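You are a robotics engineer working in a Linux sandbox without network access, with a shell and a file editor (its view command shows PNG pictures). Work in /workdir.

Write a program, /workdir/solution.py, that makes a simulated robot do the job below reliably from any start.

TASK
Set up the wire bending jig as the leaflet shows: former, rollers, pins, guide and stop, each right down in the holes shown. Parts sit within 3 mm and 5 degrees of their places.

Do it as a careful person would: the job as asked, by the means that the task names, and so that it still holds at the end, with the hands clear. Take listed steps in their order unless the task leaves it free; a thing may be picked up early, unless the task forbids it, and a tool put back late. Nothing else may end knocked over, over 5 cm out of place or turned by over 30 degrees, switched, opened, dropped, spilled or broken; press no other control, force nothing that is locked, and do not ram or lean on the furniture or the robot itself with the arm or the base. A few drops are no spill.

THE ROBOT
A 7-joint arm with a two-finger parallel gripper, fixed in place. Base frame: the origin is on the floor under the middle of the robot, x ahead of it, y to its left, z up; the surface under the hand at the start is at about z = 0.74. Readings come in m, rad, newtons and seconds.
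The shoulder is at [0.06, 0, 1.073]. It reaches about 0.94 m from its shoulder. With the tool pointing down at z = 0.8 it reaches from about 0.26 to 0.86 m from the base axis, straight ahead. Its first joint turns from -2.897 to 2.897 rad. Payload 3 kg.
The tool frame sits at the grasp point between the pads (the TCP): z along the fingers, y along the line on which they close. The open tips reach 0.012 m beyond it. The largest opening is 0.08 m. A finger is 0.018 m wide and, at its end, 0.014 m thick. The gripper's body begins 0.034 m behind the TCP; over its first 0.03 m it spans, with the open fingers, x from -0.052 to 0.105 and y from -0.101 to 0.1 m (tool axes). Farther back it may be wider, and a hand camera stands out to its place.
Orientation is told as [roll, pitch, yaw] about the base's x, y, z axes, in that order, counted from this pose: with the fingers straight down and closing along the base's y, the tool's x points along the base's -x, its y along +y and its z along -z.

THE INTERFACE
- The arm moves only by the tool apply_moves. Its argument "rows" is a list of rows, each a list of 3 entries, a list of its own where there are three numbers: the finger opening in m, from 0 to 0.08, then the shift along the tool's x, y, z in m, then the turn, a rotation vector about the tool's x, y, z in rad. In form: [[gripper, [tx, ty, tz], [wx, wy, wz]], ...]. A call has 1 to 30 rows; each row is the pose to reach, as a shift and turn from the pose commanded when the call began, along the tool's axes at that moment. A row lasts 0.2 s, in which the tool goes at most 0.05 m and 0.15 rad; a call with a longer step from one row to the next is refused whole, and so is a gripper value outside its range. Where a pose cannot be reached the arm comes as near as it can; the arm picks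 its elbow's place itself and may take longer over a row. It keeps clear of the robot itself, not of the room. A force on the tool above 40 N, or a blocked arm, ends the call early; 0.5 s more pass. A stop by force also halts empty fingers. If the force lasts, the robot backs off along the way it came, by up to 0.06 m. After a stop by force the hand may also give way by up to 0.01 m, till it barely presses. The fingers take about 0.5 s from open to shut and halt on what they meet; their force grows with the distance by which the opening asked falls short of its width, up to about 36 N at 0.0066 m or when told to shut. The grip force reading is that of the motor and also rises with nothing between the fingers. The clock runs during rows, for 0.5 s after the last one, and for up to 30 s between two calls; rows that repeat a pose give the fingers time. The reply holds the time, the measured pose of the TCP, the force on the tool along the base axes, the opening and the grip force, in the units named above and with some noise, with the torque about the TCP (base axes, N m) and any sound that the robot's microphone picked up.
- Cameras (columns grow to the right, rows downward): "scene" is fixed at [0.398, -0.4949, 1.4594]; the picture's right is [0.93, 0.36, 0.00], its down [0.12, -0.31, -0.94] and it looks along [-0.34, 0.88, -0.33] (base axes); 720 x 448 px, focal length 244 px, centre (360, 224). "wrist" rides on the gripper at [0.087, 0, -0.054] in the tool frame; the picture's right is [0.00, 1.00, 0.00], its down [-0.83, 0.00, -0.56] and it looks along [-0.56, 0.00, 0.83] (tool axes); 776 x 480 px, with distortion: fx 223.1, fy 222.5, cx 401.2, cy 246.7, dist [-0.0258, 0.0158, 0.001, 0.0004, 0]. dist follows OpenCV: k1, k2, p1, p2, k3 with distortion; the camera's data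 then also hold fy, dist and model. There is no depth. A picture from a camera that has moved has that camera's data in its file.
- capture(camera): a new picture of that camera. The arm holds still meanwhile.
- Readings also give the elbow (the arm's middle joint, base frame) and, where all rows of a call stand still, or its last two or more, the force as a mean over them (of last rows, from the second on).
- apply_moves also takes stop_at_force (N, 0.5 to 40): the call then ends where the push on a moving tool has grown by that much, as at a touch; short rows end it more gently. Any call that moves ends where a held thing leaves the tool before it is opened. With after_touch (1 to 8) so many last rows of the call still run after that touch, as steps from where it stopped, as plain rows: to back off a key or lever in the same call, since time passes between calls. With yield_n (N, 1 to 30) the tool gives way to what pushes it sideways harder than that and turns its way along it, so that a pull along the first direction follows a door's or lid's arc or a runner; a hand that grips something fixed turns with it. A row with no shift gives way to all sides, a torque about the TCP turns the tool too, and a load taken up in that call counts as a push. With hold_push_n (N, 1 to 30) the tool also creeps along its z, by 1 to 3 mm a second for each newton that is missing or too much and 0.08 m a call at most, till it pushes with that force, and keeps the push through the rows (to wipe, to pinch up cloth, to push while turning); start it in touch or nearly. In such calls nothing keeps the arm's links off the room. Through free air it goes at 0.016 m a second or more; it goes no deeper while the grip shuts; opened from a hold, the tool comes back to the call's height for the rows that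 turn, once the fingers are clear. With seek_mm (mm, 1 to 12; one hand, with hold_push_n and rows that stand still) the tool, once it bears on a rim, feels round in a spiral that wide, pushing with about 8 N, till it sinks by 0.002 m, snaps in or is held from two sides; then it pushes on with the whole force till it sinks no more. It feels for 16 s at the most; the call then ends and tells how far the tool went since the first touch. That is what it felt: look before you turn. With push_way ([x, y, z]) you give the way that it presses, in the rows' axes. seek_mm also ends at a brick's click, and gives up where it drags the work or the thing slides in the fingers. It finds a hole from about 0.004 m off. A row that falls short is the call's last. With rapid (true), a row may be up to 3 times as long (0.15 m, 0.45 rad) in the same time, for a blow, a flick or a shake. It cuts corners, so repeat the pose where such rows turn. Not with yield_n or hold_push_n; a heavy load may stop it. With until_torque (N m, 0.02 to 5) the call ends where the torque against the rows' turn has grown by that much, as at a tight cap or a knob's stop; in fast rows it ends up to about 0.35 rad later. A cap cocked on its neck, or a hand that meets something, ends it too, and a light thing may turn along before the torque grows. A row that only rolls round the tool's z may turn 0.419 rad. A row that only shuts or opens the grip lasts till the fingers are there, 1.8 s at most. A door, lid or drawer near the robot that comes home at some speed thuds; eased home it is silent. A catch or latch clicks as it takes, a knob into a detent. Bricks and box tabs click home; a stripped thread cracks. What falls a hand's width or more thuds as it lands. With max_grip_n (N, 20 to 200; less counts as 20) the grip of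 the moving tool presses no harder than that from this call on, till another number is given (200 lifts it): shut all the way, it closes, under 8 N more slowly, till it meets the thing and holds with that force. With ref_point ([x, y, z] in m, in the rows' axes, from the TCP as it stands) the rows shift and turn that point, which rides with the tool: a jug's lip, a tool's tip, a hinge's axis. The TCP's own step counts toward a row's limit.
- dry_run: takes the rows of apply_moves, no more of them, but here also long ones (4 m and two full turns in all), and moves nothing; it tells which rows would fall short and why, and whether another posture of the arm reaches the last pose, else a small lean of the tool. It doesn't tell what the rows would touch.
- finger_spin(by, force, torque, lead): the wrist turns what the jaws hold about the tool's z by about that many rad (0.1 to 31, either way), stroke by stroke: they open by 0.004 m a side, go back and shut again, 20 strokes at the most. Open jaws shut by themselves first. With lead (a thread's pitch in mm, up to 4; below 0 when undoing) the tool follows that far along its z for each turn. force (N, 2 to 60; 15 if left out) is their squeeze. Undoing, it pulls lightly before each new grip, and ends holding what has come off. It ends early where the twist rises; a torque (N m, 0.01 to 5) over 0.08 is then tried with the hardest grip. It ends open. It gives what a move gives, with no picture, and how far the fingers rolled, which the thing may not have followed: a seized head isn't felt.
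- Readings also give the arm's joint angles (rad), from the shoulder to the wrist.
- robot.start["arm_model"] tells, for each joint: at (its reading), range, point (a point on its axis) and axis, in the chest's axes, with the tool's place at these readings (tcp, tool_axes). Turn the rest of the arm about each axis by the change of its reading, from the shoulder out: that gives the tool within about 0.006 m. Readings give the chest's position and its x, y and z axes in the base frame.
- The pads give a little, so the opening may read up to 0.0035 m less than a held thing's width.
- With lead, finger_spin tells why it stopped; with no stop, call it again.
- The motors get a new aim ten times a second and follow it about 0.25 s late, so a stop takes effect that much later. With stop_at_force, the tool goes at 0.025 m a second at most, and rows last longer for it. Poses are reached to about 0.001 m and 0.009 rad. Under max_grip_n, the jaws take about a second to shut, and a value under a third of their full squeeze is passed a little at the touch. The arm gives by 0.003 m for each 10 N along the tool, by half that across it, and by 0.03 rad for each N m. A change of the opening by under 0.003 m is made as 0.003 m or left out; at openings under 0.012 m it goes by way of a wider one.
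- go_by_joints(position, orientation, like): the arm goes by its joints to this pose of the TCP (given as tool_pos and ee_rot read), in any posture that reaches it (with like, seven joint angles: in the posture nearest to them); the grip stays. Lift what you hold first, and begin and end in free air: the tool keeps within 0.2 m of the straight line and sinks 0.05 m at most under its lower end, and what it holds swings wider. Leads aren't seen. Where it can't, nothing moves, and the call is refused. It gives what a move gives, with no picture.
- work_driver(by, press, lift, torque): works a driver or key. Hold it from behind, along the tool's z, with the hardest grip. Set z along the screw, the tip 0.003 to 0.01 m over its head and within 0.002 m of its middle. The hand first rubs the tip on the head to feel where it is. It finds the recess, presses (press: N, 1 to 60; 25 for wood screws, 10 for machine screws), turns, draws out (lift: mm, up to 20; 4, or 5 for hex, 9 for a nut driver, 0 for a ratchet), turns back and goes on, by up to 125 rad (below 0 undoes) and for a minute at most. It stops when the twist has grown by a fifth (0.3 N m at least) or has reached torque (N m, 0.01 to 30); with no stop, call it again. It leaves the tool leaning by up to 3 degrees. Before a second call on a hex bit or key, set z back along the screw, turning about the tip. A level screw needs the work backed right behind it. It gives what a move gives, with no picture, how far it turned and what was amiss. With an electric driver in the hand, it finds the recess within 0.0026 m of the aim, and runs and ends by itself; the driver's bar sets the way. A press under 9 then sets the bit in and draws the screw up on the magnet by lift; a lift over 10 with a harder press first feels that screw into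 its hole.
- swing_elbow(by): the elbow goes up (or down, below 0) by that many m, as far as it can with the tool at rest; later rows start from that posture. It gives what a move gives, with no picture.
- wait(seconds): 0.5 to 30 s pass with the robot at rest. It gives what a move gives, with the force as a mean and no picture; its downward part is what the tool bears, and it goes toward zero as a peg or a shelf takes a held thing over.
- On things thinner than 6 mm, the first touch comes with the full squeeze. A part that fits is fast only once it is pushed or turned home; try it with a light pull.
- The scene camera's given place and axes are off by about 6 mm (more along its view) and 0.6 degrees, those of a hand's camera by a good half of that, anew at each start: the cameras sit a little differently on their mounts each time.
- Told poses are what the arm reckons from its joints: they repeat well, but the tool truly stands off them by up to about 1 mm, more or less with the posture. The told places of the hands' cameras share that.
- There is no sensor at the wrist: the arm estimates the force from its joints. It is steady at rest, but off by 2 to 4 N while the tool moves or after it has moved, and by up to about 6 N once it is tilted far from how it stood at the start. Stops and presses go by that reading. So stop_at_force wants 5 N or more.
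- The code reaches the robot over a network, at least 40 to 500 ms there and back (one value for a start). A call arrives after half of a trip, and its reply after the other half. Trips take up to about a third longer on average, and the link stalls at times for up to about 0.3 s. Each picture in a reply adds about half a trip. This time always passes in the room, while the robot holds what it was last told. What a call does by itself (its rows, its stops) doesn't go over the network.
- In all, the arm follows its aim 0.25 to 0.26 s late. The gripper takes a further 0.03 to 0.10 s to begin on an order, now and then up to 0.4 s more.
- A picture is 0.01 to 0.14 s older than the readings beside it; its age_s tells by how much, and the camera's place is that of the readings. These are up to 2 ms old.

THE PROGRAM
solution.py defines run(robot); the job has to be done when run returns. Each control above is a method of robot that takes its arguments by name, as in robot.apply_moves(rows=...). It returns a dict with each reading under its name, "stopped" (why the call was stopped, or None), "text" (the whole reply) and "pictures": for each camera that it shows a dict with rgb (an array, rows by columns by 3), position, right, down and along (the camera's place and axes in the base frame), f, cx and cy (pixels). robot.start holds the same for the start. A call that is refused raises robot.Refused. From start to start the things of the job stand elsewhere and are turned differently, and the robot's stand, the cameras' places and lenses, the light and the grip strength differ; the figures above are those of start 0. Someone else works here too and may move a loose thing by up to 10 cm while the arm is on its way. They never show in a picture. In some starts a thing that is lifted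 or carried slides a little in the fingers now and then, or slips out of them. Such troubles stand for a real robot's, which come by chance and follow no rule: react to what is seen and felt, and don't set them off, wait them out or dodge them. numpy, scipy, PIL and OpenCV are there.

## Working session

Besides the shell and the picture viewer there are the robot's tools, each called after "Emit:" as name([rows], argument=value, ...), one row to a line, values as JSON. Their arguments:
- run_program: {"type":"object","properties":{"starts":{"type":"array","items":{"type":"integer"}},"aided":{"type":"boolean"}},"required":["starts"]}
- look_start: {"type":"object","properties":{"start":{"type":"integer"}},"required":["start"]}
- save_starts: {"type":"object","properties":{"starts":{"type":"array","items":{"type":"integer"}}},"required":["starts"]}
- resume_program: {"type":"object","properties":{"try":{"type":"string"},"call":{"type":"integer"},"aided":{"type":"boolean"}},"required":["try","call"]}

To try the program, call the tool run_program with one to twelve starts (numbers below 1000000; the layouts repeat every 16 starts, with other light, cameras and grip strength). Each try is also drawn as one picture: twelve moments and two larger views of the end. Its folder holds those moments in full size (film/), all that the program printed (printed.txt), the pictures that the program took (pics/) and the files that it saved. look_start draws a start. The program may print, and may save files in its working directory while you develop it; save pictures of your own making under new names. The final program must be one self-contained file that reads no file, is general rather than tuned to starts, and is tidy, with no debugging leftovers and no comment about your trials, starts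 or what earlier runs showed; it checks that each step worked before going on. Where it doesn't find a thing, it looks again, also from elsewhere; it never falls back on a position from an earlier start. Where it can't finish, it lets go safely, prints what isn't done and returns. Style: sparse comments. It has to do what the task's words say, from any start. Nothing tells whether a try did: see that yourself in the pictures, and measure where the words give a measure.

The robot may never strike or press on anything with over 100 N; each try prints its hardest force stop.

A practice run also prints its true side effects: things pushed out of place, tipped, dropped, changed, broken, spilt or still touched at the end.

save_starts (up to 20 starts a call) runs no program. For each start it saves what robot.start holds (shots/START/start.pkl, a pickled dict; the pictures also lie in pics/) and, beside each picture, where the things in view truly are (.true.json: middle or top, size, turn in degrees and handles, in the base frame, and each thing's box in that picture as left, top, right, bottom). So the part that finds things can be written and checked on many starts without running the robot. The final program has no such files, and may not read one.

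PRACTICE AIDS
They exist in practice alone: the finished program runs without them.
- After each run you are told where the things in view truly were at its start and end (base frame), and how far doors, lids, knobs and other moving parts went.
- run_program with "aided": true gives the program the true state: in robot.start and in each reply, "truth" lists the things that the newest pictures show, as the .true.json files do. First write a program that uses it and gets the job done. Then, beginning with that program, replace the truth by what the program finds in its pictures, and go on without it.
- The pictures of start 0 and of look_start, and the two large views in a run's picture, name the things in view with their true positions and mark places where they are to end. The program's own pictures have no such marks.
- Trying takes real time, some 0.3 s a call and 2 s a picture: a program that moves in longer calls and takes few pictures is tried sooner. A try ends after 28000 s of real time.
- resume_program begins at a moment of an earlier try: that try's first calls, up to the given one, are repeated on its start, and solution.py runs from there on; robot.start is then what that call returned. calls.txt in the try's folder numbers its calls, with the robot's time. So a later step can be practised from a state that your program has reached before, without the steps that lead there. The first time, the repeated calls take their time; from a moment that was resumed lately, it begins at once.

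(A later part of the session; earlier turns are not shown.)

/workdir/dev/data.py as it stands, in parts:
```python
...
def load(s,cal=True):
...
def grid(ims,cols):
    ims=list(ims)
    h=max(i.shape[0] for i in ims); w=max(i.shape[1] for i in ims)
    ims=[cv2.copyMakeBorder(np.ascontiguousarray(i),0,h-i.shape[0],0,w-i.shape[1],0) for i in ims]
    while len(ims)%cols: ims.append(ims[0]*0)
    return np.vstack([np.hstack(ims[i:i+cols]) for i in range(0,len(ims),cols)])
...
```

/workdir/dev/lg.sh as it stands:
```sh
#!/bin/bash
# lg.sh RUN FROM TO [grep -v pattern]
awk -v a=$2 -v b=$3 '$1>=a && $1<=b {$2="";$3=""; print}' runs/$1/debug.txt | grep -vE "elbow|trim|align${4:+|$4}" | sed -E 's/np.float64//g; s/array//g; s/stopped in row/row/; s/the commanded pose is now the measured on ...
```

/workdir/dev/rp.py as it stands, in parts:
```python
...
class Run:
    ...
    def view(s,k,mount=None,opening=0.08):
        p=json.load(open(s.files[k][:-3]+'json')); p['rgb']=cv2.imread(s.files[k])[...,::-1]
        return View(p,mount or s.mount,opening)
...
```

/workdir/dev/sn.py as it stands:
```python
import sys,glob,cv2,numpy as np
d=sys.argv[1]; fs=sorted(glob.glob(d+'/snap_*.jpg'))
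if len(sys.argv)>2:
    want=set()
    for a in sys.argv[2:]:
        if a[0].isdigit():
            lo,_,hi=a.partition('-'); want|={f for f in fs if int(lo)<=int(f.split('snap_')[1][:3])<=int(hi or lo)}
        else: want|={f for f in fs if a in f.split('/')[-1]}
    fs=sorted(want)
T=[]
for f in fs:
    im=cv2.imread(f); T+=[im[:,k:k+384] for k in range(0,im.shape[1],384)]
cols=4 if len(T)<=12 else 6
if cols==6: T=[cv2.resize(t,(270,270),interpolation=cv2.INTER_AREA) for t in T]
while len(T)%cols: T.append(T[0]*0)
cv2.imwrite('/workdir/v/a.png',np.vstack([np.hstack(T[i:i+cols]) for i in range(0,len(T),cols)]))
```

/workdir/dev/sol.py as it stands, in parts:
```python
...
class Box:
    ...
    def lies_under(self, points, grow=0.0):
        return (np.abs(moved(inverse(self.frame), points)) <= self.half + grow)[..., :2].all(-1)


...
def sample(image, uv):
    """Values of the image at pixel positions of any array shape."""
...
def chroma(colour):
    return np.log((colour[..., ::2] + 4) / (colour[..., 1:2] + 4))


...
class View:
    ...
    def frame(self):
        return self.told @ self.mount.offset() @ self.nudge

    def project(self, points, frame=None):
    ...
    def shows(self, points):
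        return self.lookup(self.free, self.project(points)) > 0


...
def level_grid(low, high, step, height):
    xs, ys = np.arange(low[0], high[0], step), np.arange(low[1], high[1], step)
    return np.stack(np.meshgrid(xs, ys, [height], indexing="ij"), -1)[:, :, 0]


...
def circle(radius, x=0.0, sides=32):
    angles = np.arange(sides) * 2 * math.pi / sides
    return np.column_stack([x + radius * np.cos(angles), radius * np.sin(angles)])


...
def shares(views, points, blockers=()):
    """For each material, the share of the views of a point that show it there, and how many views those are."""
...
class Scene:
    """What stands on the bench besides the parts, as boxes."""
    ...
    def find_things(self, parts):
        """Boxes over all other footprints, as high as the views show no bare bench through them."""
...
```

```bash
cd /workdir && python - <<'EOF'
import glob,re,numpy as np,collections
F=collections.defaultdict(list)
for d in sorted(glob.glob('runs/017_*')):
    py=None
    for l in open(d+'/debug.txt'):
        if ' plate [' in l: py=float(re.findall(r'-?\d+\.?\d*',l.split('plate')[1])[1])/1000
        m=re.search(r'sight (\w+) \[(.*)\] fit (.*)',l)
        if m:
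            c=np.array(m[2].split(),float); F[m[1]].append((float(m[3]),d[-2:],c[0],c[1]-py))
for k,v in F.items():
    seen={}
    for f,s,x,y in v: seen.setdefault((s,round(x/0.04),round(y/0.04)),[]).append((f,x,y))
    print(k,'; '.join('%s(%.2f,%.2f) %.2f-%.2f'%(key[0],a[0][1],a[0][2],min(a)[0],max(a)[0]) for key,a in seen.items() if min(a)[0]<0.72))
EOF
grep -h "examine" runs/017_*/debug.txt | awk '{print $5,$7}' | sort | awk '{a[$1]=a[$1]" "$2} END{for(k in a)print k,substr(a[k],1,60)}'
```

```text
former 33(0.45,0.88) -0.29--0.29; 34(0.40,0.88) -0.58--0.58; 34(0.41,0.56) -1.07--0.88; 34(0.47,0.56) -0.81--0.33; 35(0.40,0.87) -0.25--0.25; 37(0.45,0.91) -1.00--1.00; 37(0.46,0.60) -1.14--1.14; 37(0.47,0.12) -0.44--0.44; 37(0.34,0.65) 0.26-0.71; 40(0.40,0.86) 0.13-0.13; 40(0.88,0.42) 0.00-0.00; 41(0.46,0.89) -0.46--0.10
roller 32(0.54,-0.19) 0.31-0.41; 32(0.52,-0.17) 0.64-0.64; 33(0.59,-0.19) 0.30-0.57; 33(0.82,0.35) 0.22-0.40; 34(0.54,-0.19) 0.43-0.44; 34(0.52,-0.17) 0.54-0.57; 35(0.54,-0.19) 0.39-0.39; 35(0.54,-0.19) 0.43-0.43; 37(0.59,-0.19) 0.29-0.55; 37(0.59,-0.69) 0.47-0.47; 40(0.54,-0.19) 0.30-0.32; 40(0.52,-0.17) 0.53-0.53; 41(0.59,-0.19) 0.56-0.59; 42(0.59,-0.19) 0.52-0.55; 43(0.54,-0.19) 0.41-0.41; 43(0.60,0.25) 0.66-0.66; 46(0.59,-0.19) 0.57-0.57
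pin 32(0.81,-0.48) -0.13--0.13; 32(0.66,-0.43) 0.04-0.04; 32(0.66,-0.43) 0.31-0.31; 33(0.85,-0.47) -0.19--0.15; 33(0.72,-0.44) 0.03-0.38; 33(0.63,-0.53) 0.49-0.50; 33(0.85,-0.45) -0.56--0.43; 33(0.70,-0.42) 0.27-0.27; 34(0.66,-0.43) 0.08-0.37; 34(0.65,-0.42) 0.28-0.28; 34(0.69,-0.46) 0.04-0.04; 35(0.68,-0.46) -0.03--0.03; 35(0.80,-0.44) -0.19--0.02; 37(0.85,-0.44) -0.08--0.03; 37(0.85,-0.48) -0.09-0.03; 37(0.62,-0.53) 0.12-0.24; 37(0.71,-0.43) 0.21-0.33; 37(0.68,-0.42) 0.32-0.32; 40(0.66,-0.43) 0.27-0.29; 41(0.85,-0.44) 0.00-0.10; 41(0.85,-0.48) -0.18-0.16; 41(0.70,-0.42) 0.20-0.20; 41(0.72,-0.44) 0.12-0.30; 42(0.85,-0.44) -0.03-0.12; 42(0.85,-0.48) -0.27-0.01; 42(0.71,-0.43) 0.25-0.36; 42(0.58,0.04) 0.68-0.68; 42(0.63,-0.55) -0.21-0.31; 42(0.40,0.42) 0.67-0.69; 43(0.81,-0.44) 0.00-0.00; 43(0.66,-0.43) 0.19-0.19; 46(0.85,-0.47) 0.01-0.01; 46(0.71,-0.43) 0.26-0.26
guide 
stop 34(0.68,0.44) -0.48--0.48
guide  0.93 0.95 0.96 0.96 0.97 0.97 0.97 0.98 0.98 0.98 0.98 0.98
roller  0.90 0.90 0.91 0.91 0.92 0.92 0.93 0.93 0.93 0.93 0.94 0.94
pin  0.70 0.72 0.86 0.87 0.90 0.91 0.91 0.92 0.92 0.92 0.93 0.93
former  0.80 0.85 0.87 0.87 0.87 0.88 0.89 0.89 0.89 0.89 0.89 0.89
stop  0.84 0.85 0.92 0.93 0.93 0.95 0.95 0.95 0.96 0.96 0.97 0.97
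```

```bash
cd /workdir && W=200 dev/lg.sh 017_start42 520 1010 'sight|sits|off|lag' | cut -c1-150; ls runs/017_start42/snap*jpg | sed 's/.*snap_//' | tr '\n' ' ' | cut -c380-
```

```text
521.7 hand score 2.49 fit 0.95 [1.194 0.113 -1.234] [0.001 -0. 0.001] width 13.6
530.8 RETRY row 7: the held thing left the tool; 
556.4 survey [('guide', [0.661, 0.405, 0.771], 0), ('stop', [0.808, 0.274, 0.767], 0), ('pin', [0.582, 0.003, 0.747], 90)]
576.8 examine pin fit 0.70 (([596.85 , 12.77 , 748.108]), 'tilt 90.0')
576.8 RETRY the pin is not where it was
607.9 survey [('guide', [0.661, 0.405, 0.771], 0), ('stop', [0.808, 0.274, 0.767], 0), ('pin', [0.582, 0.004, 0.747], 90)]
628.8 examine pin fit 0.95 (([596.6 , 12.659, 747.667]), 'tilt 90.0')
628.8 RETRY the pin cannot be reached
663.3 survey [('guide', [0.661, 0.405, 0.771], 0), ('stop', [0.808, 0.274, 0.767], 0), ('pin', [0.582, 0.003, 0.747], 90)]
683.6 examine pin fit 0.72 (([596.703, 12.611, 747.927]), 'tilt 90.0')
683.6 PLAN pin askew_picks cost 6.73 (0, 25, 0, None, 14.6, 0.1) z [0.485 0.187 -0.854] goal [0.725 0.062 0.76 ] tilt 0 True z [-0.111 -0.846 -0.521]
700.6 last look agree 0.50 fit 0.56 [0.093 -0.163 0.012]
706.3 closed None width 13.6/14.6 41.7 [1.8, 1.9, 1.9] [-0.155 0.819 0.008]
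708.9 hand score 0.76 fit 0.16 [0.088 0.004 0.144] [0. -0. 0.] width 13.6
708.9 RETRY the pin is not in the fingers as it should be
722.6 laid [0.796 -0.389 -2.794] [-1.3, -2.8, -1.1]
750.8 survey [('guide', [0.661, 0.405, 0.772], 0), ('stop', [0.808, 0.274, 0.767], 0), ('pin', [0.396, 0.38, 0.759], 180)]
771.9 examine pin fit 0.87 (([396.488, 380.7 , 776.144]), 'tilt 180.0')
771.9 PLAN pin picks cost 24.94 (0, 10, None, None, 14.6, 0.3) z [-0.476 -0.723 -0.5 ] goal [0.522 0.156 0.747] tilt 90 False z [-0.433 -0.25 -0.866]
782.5 last look agree 0.30 fit 0.32 [0.035 -0.05 0.001]
782.5 RETRY the pin is not where it was
811.1 survey [('guide', [0.661, 0.404, 0.772], 0), ('stop', [0.808, 0.274, 0.767], 0), ('pin', [0.397, 0.381, 0.759], 180)]
834.3 examine pin fit 0.86 (([396.434, 380.779, 775.957]), 'tilt 180.0')
834.3 PLAN pin picks cost 32.60 (0, 10, None, None, 14.6, 0.3) z [-0.378 -0.52 -0.766] goal [0.446 0.259 0.761] tilt 115 False z [0.366 0.211 -0.906]
844.3 last look agree 0.63 fit 0.56 [-0.228 -0.347 -0. ]
849.9 closed None width 14.0/14.6 42.0 [0.2, -0.4, 0.2] [-0.55 -0.005 0.145]
852.5 hand score 2.21 fit 0.74 [0.499 0.001 -0.609] [0. -0. 0.] width 14.0
860.2 laid [1.134 0.558 0.8 ] [1.5, 1.0, 3.3]
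883.0 examine pin fit 0.97 (([446.352, 260.487, 747.864]), 'tilt 90.0')
883.0 PLAN pin picks cost 1.71 (0, 25, 0, None, 14.6, 0.1) z [-0.664 -0.382 -0.643] goal [0.65 -0.063 0.76 ] tilt 0 True z [0.621 0.165 -0.766]
892.1 last look agree 0.84 fit 0.97 [-0.235 -0.347 0.02 ]
897.8 closed None width 13.6/14.6 41.8 [0.9, -2.0, 0.1] [0.516 0.256 -0.89 ]
900.3 hand score 2.49 fit 0.95 [0.885 -0.04 -0.822] [-0. -0. -0.] width 13.6
907.2 RETRY row 13: the held thing left the tool; 
933.3 survey [('guide', [0.661, 0.405, 0.771], 0), ('stop', [0.808, 0.274, 0.767], 0), ('pin', [0.588, -0.052, 0.77], 0)]
955.2 examine pin fit 0.95 (([588.452, -51.595, 753.525]), 'tilt 0.0')
955.2 PLAN pin picks cost 0.15 (0, 25, 0, None, 14.6, 0.1) z [0. 0. -1.] goal [0.65 -0.063 0.76 ] tilt 0 True z [0. 0. -1.]
964.8 last look agree 0.96 fit 0.98 [-0.093 0.179 -0.011]
970.5 closed None width 14.0/14.6 42.2 [1.3, 0.4, 1.3] [0.346 0.816 0.186]
973.1 hand score 2.64 fit 0.96 [-0.02 -0.004 0.374] [-0. -0. -0.] width 14.0
976.6 hand score 2.72 fit 0.97 [-0.024 -0.003 0.044] [-0. -0. -0.] width 14.0
983.0 insert pin row 18: the force o [-0.093 -0.082 -0.919] [0.3, 1.1, 3.0]
1004.6 examine guide fit 0.98 (([660.212, 404.482, 757.846]), 'tilt 0.0')
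1004.6 PLAN guide picks cost 0.19 (0, 18, 0, 90, 43.4, 0.05) z [0. 0. -1.] goal [0.712 -0.113 0.76 ] tilt 0 True z [0. 0. -1.]
d.jpg 029_hand.jpg 030_sits.jpg 031_examine.jpg 032_last.jpg 033_hand.jpg 034_examine.jpg 035_examine.jpg 036_examine.jpg 037_last.jpg 038_hand.jpg 039_examine.jpg 040_last.jpg 041_examine.jpg 042_last.jpg 043_hand.jpg 044_examine.jpg 045_last.jpg 046_hand.jpg 047_examine.jpg 048_last.jpg 049_hand.jpg 050_hand.jpg 051_sits.jpg 052_examine.jpg 053_last.jpg 054_hand.jpg 055_hand.jpg 056_sits.jpg 057_examine.jpg 058_last.jpg 059_hand.jpg 060_hand.jpg 061_sits.jpg 062_sits.jpg 063_sits.jpg 064_sits.jpg 065_sits.jpg 066_sits.jpg 067_sits.jpg 068_sits.jpg 069_examine.jpg 070_sits.jpg 
```

```bash
cd /workdir && python dev/sn.py runs/017_start42 34-43
```

```text
(no output)
```

View /workdir/v/a.png

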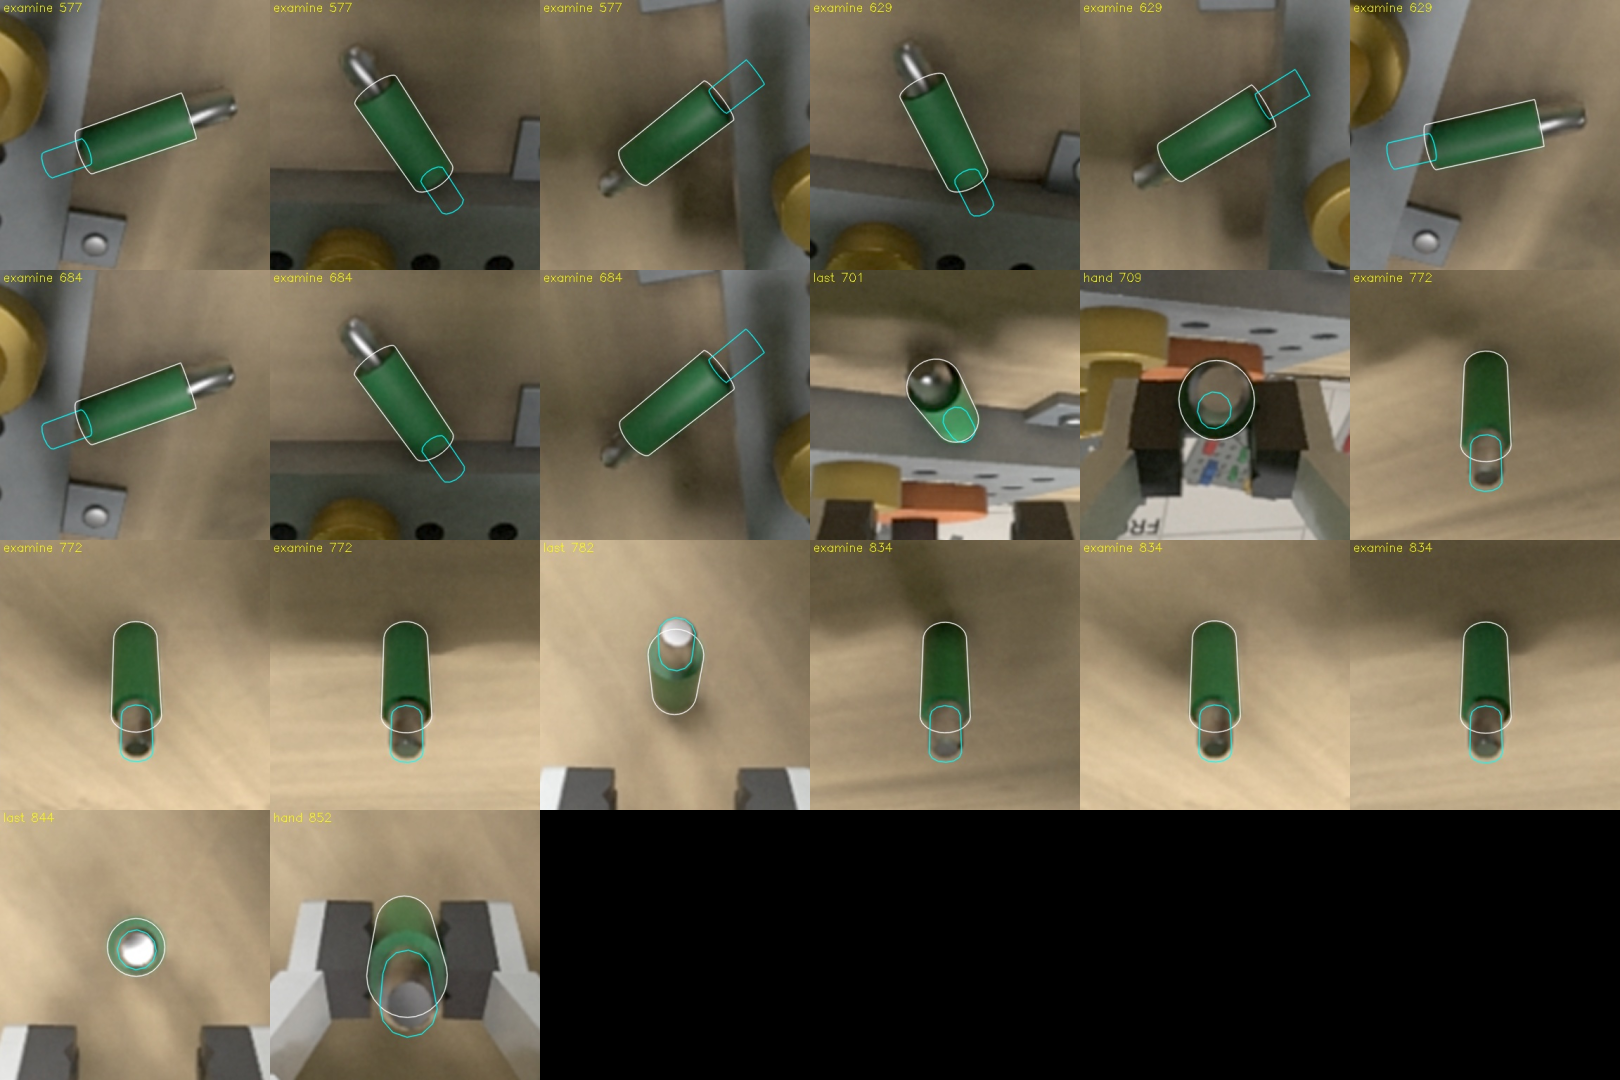

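```bash
cd /workdir && W=170 dev/lg.sh 017_start41 590 760 'sight|sits|off|lag'; echo; W=170 dev/lg.sh 017_start37 60 300 'sight|off|lag|survey'; echo;  W=170 dev/lg.sh 017_start34 585 690 'sight|off|lag'; grep -n "trim\|align" runs/017_start37/debug.txt | head -10 | cut -c1-130
```

```text
591.3 RETRY row 6: the held thing left the tool; 
623.5 survey [('stop', [0.52, 0.188, 0.75], 90)]
644.9 examine stop fit 0.96 (([529.826, 178.573, 750.015]), 'tilt 90.0')
644.9 PLAN stop picks cost 4.51 (0, 18, 0, 90, 43.4, 0.05) z [0.552 -0.531 -0.643] goal [0.625 -0.201 0.76 ] tilt 0 True z [0.643 -0.001 -0.766]
663.0 last look agree 0.00 fit 0.00 [0. 0. 0.]
663.0 RETRY the stop is not where it was
693.6 survey [('stop', [0.479, 0.26, 0.75], 90)]
714.8 examine stop fit 0.96 (([489.333, 250.4 , 749.962]), 'tilt 90.0')
714.8 PLAN stop picks cost 7.80 (0, 18, 0, 90, 43.4, 0.05) z [0.355 -0.352 -0.866] goal [0.507 0.045 0.753] tilt 0 False z [-0.866 0. -0.5 ]
722.4 last look agree 0.83 fit 0.93 [0.58 -0.56 0.299]
728.3 closed None width 43.7/43.4 33.2 [0.5, 2.9, 0.0] [-0.181 0.216 0.144]
730.9 hand score 2.46 fit 0.98 [-0.096 -0. -0.24 ] [0. -0. 0.] width 43.7
743.8 laid [-0.376 0.8 -0.784] [2.7, 1.1, 2.1]

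79.7 examine former fit 0.89 (([768.477, 321.686, 754.799]), 'tilt 27.4')
79.7 PLAN former picks cost 0.37 (0, 24, 12.6, None, 21.6, 0) z [0.022 0.042 -0.999] goal [0.675 -0.126 0.761] tilt 0 True z [-0.5 0.001 -0.866]
87.5 last look agree 0.78 fit 0.92 [-0.205 0.088 0.001]
93.7 closed None width 21.2/21.6 22.0 [-0.7, 2.5, -0.3] [-0.074 -0.222 0.068]
96.4 hand score 2.44 fit 0.86 [0.032 -0.044 0.23 ] [0.001 -0. -0.015] width 21.2
106.2 hand score 2.12 fit 0.74 [0.67 -0.079 -0.547] [0. 0. 0.005] width 21.2
111.6 insert former row 9: the force on [0.542 -0.221 12.773] [-0.1, 1.1, -1.9]
130.6 SEEK [-3.958 4.479 11.173] [-2.3, -0.8, 8.2] None
137.6 hand score 1.17 fit 0.54 [1.012 -0.004 1.725] [0. 0. -0.] width 21.2
143.4 insert former row 12: the force o [0.775 0.479 8.792] [-0.4, -1.2, 0.7]
160.6 SEEK [-0.025 -0.421 7.792] [1.1, 0.4, 7.7] None
167.6 hand score 1.11 fit 0.55 [0.648 -0.019 1.113] [0. 0. 0.005] width 21.2
173.6 insert former row 13: the force o [0.754 0.075 6.038] [-1.0, 0.7, -1.6]
190.9 SEEK [-0.146 -0.025 6.238] [2.4, -1.4, 4.2] None
194.7 RETRY the former does not go into its place
218.6 laid [-0.13 -1.094 -3.224] [2.9, 3.6, -0.4]

587.0 examine guide fit 0.96 (([616.037, 95.376, 753.782]), 'tilt 0.0')
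587.0 PLAN guide picks cost 0.28 (0, 25, 0, 90, 43.4, 0.2) z [0. 0. -1.] goal [0.662 -0.363 0.761] tilt 0 True z [0. 0. -1.]
600.2 last look agree 0.79 fit 0.97 [-0.236 0.111 0.004]
605.4 closed row 1: the force on the tool passed its limit at 40 N (the readings are from after the stop); width 43.7/43.4 27.8 [-0.6, 0.3, -0.2] [0.202 -0.27 0.214]
608.7 RETRY row 1: the force on the tool passed its limit at 40 N (the readings are from after the stop); 
637.1 survey [('guide', [0.617, 0.095, 0.768], 0), ('stop', [0.741, 0.216, 0.768], 0)]
655.4 examine guide fit 0.95 (([616.102, 95.572, 753.919]), 'tilt 0.0')
655.4 PLAN guide picks cost 0.32 (0, 18, 0, 90, 43.4, 0.05) z [0. 0. -1.] goal [0.662 -0.363 0.761] tilt 0 True z [0. 0. -1.]
668.4 last look agree 0.72 fit 0.97 [0.025 -0.053 -0.017]
674.5 closed None width 43.9/43.4 27.8 [-0.2, -0.1, 0.2] [-0.128 0.396 -0.602]
677.2 hand score 2.32 fit 0.93 [-0.052 0.182 0.192] [-0. -0. 0.] width 43.9
689.8 hand score 2.40 fit 0.92 [-0.052 0.093 0.179] [-0. 0. 0.] width 43.9
26: 106.2   11  145 align 31 [ 0.032 -0.729 -0.615] [-0.    -0.001 -0.001]
27: 108.0   11  147 trim [ 0.342 -0.221 21.573] [ 0.005  0.    -0.001]
28: 109.1   11  148 trim [ 0.042 -0.121 17.373] [-0.003  0.004 -0.001]
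37: 137.6   11  187 align 33 [ 0.143 -0.95  -0.426] [-0.    -0.001 -0.002]
38: 139.3   11  189 trim [ 0.275 -0.121 21.692] [ 0.     0.004 -0.   ]
39: 140.4   11  191 trim [-0.425  0.079 17.692] [-0.004 -0.003  0.001]
46: 167.6   11  234 align 32 [-0.109 -0.981 -0.278] [-0.    -0.001 -0.001]
47: 169.3   11  236 trim [ 0.754  0.275 21.638] [-0.007  0.    -0.003]
48: 170.4   11  238 trim [ 0.054 -0.525 18.138] [0.    0.002 0.005]
99: 354.8   25  471 align 25 [ 0.255 -0.127  0.095] [-0.    -0.001 -0.   ]
```

```bash
cd /workdir && python dev/sn.py runs/017_start37 1-7 && cp v/a.png v/b.png && python dev/sn.py runs/017_start32 1-3 && python -c "
import cv2,numpy as np
a,b=cv2.imread('v/a.png'),cv2.imread('v/b.png'); im=np.vstack([b,a]); cv2.imwrite('v/a.png',cv2.resize(im,None,fx=0.8,fy=0.8,interpolation=cv2.INTER_AREA))"
```

```text
(no output)
```

View /workdir/v/a.png

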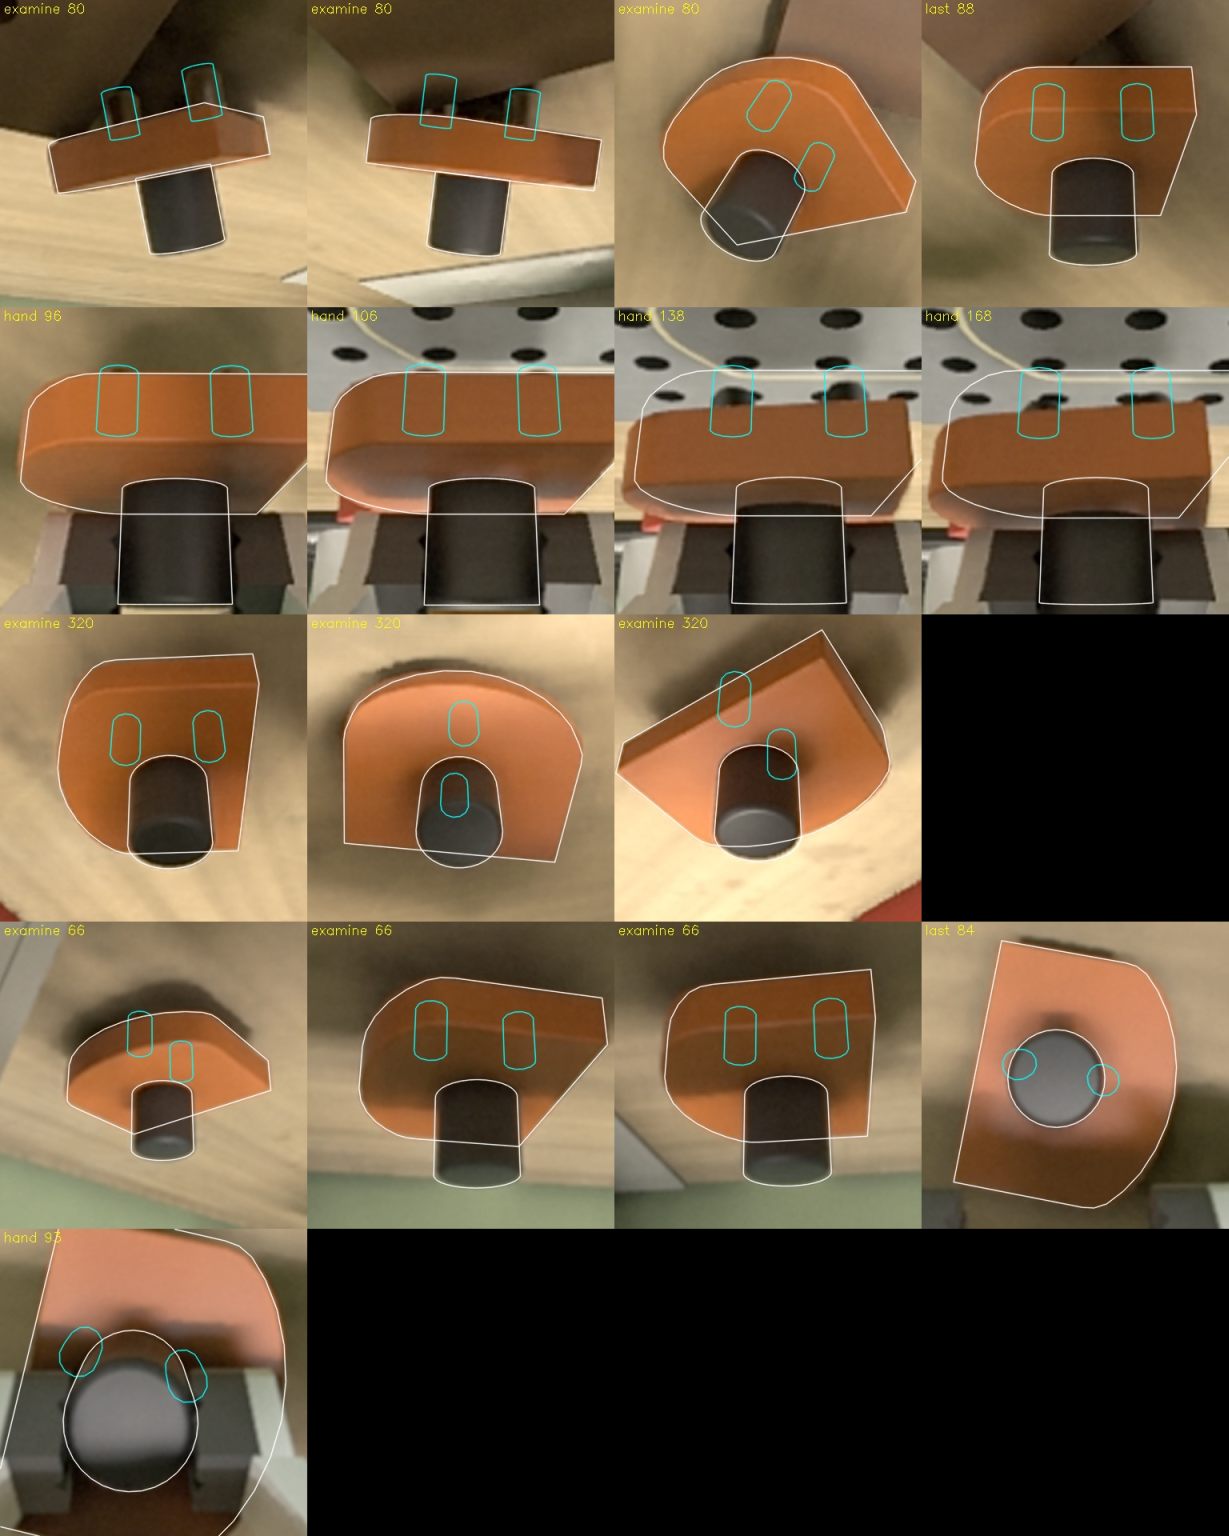

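```bash
cd /workdir && cat > dev/u3.py <<'EOF'
from rp import *
R=Run('017_start37'); c=np.array([0.705,-0.385,0.742]); o=[]; last=-99
for k,t in enumerate(R.times):
    v=R.view(k); d=np.linalg.norm(v.frame[:3,3]-c)
    if d<0.36 and v.shows(c+0.03*np.vstack([np.eye(3),-np.eye(3)])).all() and (t-last>25 or t<25 or t>760):
        last=t; g=level_grid(c[:2]-0.05,c[:2]+0.05,0.0005,c[2]); im=sample(v.rgb,v.project(g))[...,::-1].copy()
        cv2.circle(im,(100,100),50,(0,0,255),1); cv2.putText(im,'%.0f'%t,(3,15),0,0.5,(0,255,255),1); o.append(im)
cv2.imwrite('v/a.png',grid(o,7)); print(len(o))
EOF
rm v/a.png; python dev/u3.py; W=170 dev/lg.sh 017_start37 300 900 'sight|off|lag|survey|hand|last|closed|sits|examine'
```

```text
13
320.2 PLAN former picks cost 0.10 (0, 24, 12.6, None, 21.6, 0) z [0. -0. -1.] goal [0.675 -0.126 0.761] tilt 0 True z [0. 0. -1.]
361.7 insert former row 17: the force o [0.112 -0.091 -0.479] [0.2, 1.2, -2.0]
379.6 PLAN roller picks cost 5.24 (0, 7, None, None, 30.6, 0.3) z [0. 0.017 -1. ] goal [0.372 -0.492 0.755] tilt 90 False z [-0.171 0.296 -0.94 ]
415.2 laid [0.429 -0.662 1.03 ] [0.9, 4.0, 0.3]
441.4 PLAN roller picks cost 0.11 (0, 25, 14.4, None, 15.7, 0.1) z [0. 0. -1.] goal [0.725 -0.163 0.761] tilt 0 True z [0. 0. -1.]
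476.4 insert roller row 17: the force o [0.475 -0.164 -0.701] [-1.1, 2.8, 0.1]
507.1 PLAN roller picks cost 1.43 (0, 25, 14.4, None, 15.7, 0.1) z [0.246 -0.435 -0.866] goal [0.625 -0.163 0.761] tilt 0 True z [0.613 0.611 -0.5 ]
545.3 insert roller row 18: the force o [-0.674 -0.312 -2.655] [1.0, 5.0, 0.1]
587.1 PLAN pin picks cost 0.07 (0, 17, 0, None, 14.6, 0) z [-0. -0. -1.] goal [0.7 -0.213 0.761] tilt 0 True z [0. 0. -1.]
622.1 insert pin row 18: the force o [0.686 -0.09 -0.581] [0.7, 1.6, 2.2]
649.8 PLAN pin picks cost 0.11 (0, 25, 0, None, 14.6, 0.1) z [0. -0. -1.] goal [0.65 -0.213 0.761] tilt 0 True z [0. 0. -1.]
687.0 insert pin row 18: the force o [0.461 0.001 -0.696] [0.3, 1.4, 1.9]
710.6 PLAN guide picks cost 0.28 (0, 18, 0, 0, 19.2, 0) z [0.023 -0.13 -0.991] goal [0.712 -0.263 0.761] tilt 0 True z [0. 0. -1.]
753.6 insert guide row 16: the force o [-0.043 0.05 1.326] [-2.3, 0.4, 1.0]
777.3 PLAN stop picks cost 0.19 (0, 18, 0, 90, 43.4, 0.05) z [0. 0. -1.] goal [0.637 -0.288 0.761] tilt 0 True z [0. 0. -1.]
813.8 insert stop row 16: the force o [0.297 0.445 0.85 ] [0.4, 2.0, 2.5]
```

View /workdir/v/a.png

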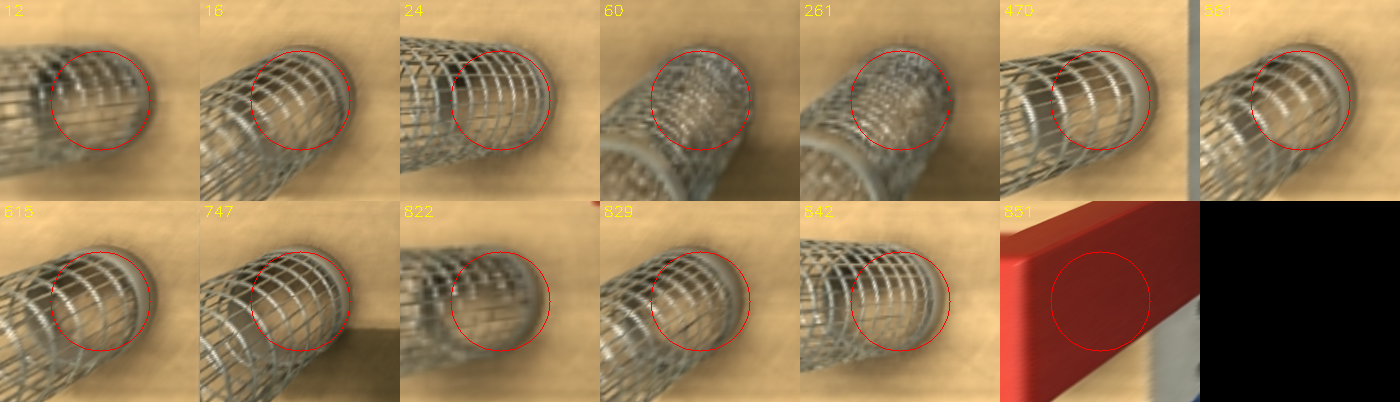

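```bash
cd /workdir && cat > dev/u4.py <<'EOF'
from rp import *
np.set_printoptions(precision=3)
def surveys(R):
    out=[]; cur=[]
    for k,t in enumerate(R.times):
        p=json.load(open(R.files[k][:-3]+'json'))
        if abs(p['position'][2]-1.054)<0.012 and abs(p['right'][1])>0.99 and t>20: cur.append(k)
        else: cur=[]
        if len(cur)==9: out.append(cur); cur=[]
    return out
if __name__=='__main__':
  for name in sys.argv[1:]:
    R=Run(name); tube=R.plate[:3,3]+[0.03,-0.1975,-0.01]; cone=R.plate[:3,3]+[-0.08,-0.1975,-0.01]
    for ks in surveys(R)[:2]:
        sc=Scene(R.plate,[R.view(k) for k in ks]); sc.find_things([])
        print(name,'%4.0f'%R.times[ks[0]],*['%s: '%n+' '.join('%s %s top %.0f'%(np.round((b.frame[:2,3]-c[:2])*1000),np.round(b.half[:2]*1000),1000*(b.top-sc.level)) for b in sc.things if b.lies_under(c,0.02)) for n,c in (('tube',tube),('cone',cone))],flush=True)
EOF
export OMP_NUM_THREADS=1; (python dev/u4.py 017_start{32,33,34,35,37} > /tmp/a.txt 2>&1 & python dev/u4.py 017_start{40,41,42,43,46} > /tmp/b.txt 2>&1; wait; cat /tmp/a.txt /tmp/b.txt)
```

```text
017_start32   31 tube: [-14.   4.] [26. 17.] top 285 [ 25. -22.] [19. 19.] top 195 cone: [-1.  1.] [27. 26.] top 98
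017_start32  120 tube: [  3. -13.] [26. 43.] top 277 cone: [0. 1.] [27. 27.] top 98
017_start33  112 tube: [ 7. -7.] [28. 42.] top 225 cone: [1. 1.] [27. 27.] top 90
017_start33  276 tube: [ 3. -7.] [27. 41.] top 225 cone: [-1.  1.] [28. 27.] top 90
017_start34   34 tube: [-14.   3.] [26. 16.] top 292 [ 24. -21.] [19. 16.] top 202 cone: [-2.  0.] [28. 27.] top 98
017_start34  111 tube: [-15.   7.] [25. 14.] top 292 [ 19. -19.] [18. 20.] top 210 cone: [-1.  1.] [27. 28.] top 98
017_start35   35 tube: [  2. -10.] [26. 42.] top 292 cone: [-3.  1.] [27. 26.] top 98
017_start35  244 tube: [  1. -11.] [27. 42.] top 292 cone: [-2.  1.] [27. 27.] top 98
017_start37   40 tube:  cone: [-1.  2.] [27. 27.] top 90
017_start37  236 tube:  cone: [-0.  1.] [27. 28.] top 90
017_start40   41 tube: [-13.   5.] [26. 17.] top 291 [ 19. -23.] [19. 20.] top 202 cone: [-1. -1.] [27. 26.] top 98
017_start40  124 tube: [  4. -10.] [27. 41.] top 280 cone: [-2.  2.] [27. 27.] top 98
017_start41   39 tube: [-13.   5.] [27. 17.] top 223 [ 23. -20.] [15. 19.] top 187 cone: [-1. -0.] [27. 27.] top 90
017_start41  109 tube: [  3. -11.] [25. 42.] top 218 cone: [-1.  1.] [28. 27.] top 90
017_start42   34 tube: [-15.   3.] [26. 18.] top 225 [ 20. -19.] [20. 18.] top 188 cone: [-1.  2.] [27. 27.] top 90
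017_start42  162 tube: [-13.   2.] [28. 18.] top 232 [ 20. -19.] [20. 18.] top 188 cone: [-0.  1.] [27. 28.] top 90
017_start43   40 tube: [-14.   9.] [26. 15.] top 292 [ 18. -23.] [22. 18.] top 210 cone: [0. 1.] [27. 27.] top 98
017_start43  558 tube: [  5. -10.] [26. 42.] top 285 cone: [0. 1.] [27. 27.] top 98
017_start46   40 tube: [ 23. -19.] [20. 20.] top 165 cone: [-2.  1.] [27. 26.] top 90
```

```bash
cd /workdir && cat > dev/u5.py <<'EOF'
from u4 import *
o=[]
for name in sys.argv[1:]:
    R=Run(name); ks=surveys(R)[0]; vs=[R.view(k) for k in ks]; c=R.plate[:3,3]+[0.0,-0.23,-0.0175]
    g=level_grid(c[:2]-0.12,c[:2]+0.12,0.001,c[2]); sh,seen=shares(vs,g); B=[]; ims=[]
    for v in vs:
        eye=v.frame[:3,3]; ok=(np.hypot(*(g-eye)[...,:2].transpose(2,0,1))<2.5*(eye[2]-c[2]))&v.shows(g)
        sm=cv2.GaussianBlur(v.image,(0,0),1.5); ch=chroma(sample(sm,v.project(g)))-R.mount.grey-R.mount.bench
        B.append(np.where(ok,ch[...,1]-ch[...,0],np.nan))
        if ok[150,150]: ims.append(sample(v.rgb,v.project(g))[...,::-1])
    B=np.array(B); print(name,'views',seen[150,150],len(ims),R.mount.bench,np.round(B[:,150,153],2))
    col=lambda x: cv2.applyColorMap((np.nan_to_num(x).clip(0,1)*255).astype(np.uint8),cv2.COLORMAP_JET)
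    o+=[ims[0],ims[-1],col(1-sh['bench']),col(np.nanmin(B,0)/0.4),col(np.nanmean(B,0)/0.4)]
cv2.imwrite('v/a.png',grid(o,5))
EOF
rm v/a.png; python dev/u5.py 017_start{37,46,34} 2>&1 | grep -v -i "warn\|o+="
```

```text
017_start37 views 6.0 6 [ 0.182 -0.266] [0.18 0.13 0.15  nan  nan  nan 0.14 0.16 0.26]
017_start46 views 5.0 5 [ 0.18  -0.279] [0.15 0.16 0.17  nan  nan  nan  nan 0.17 0.27]
017_start34 views 5.0 5 [ 0.188 -0.283] [0.19 0.17 0.14  nan  nan  nan  nan 0.13 0.25]
```

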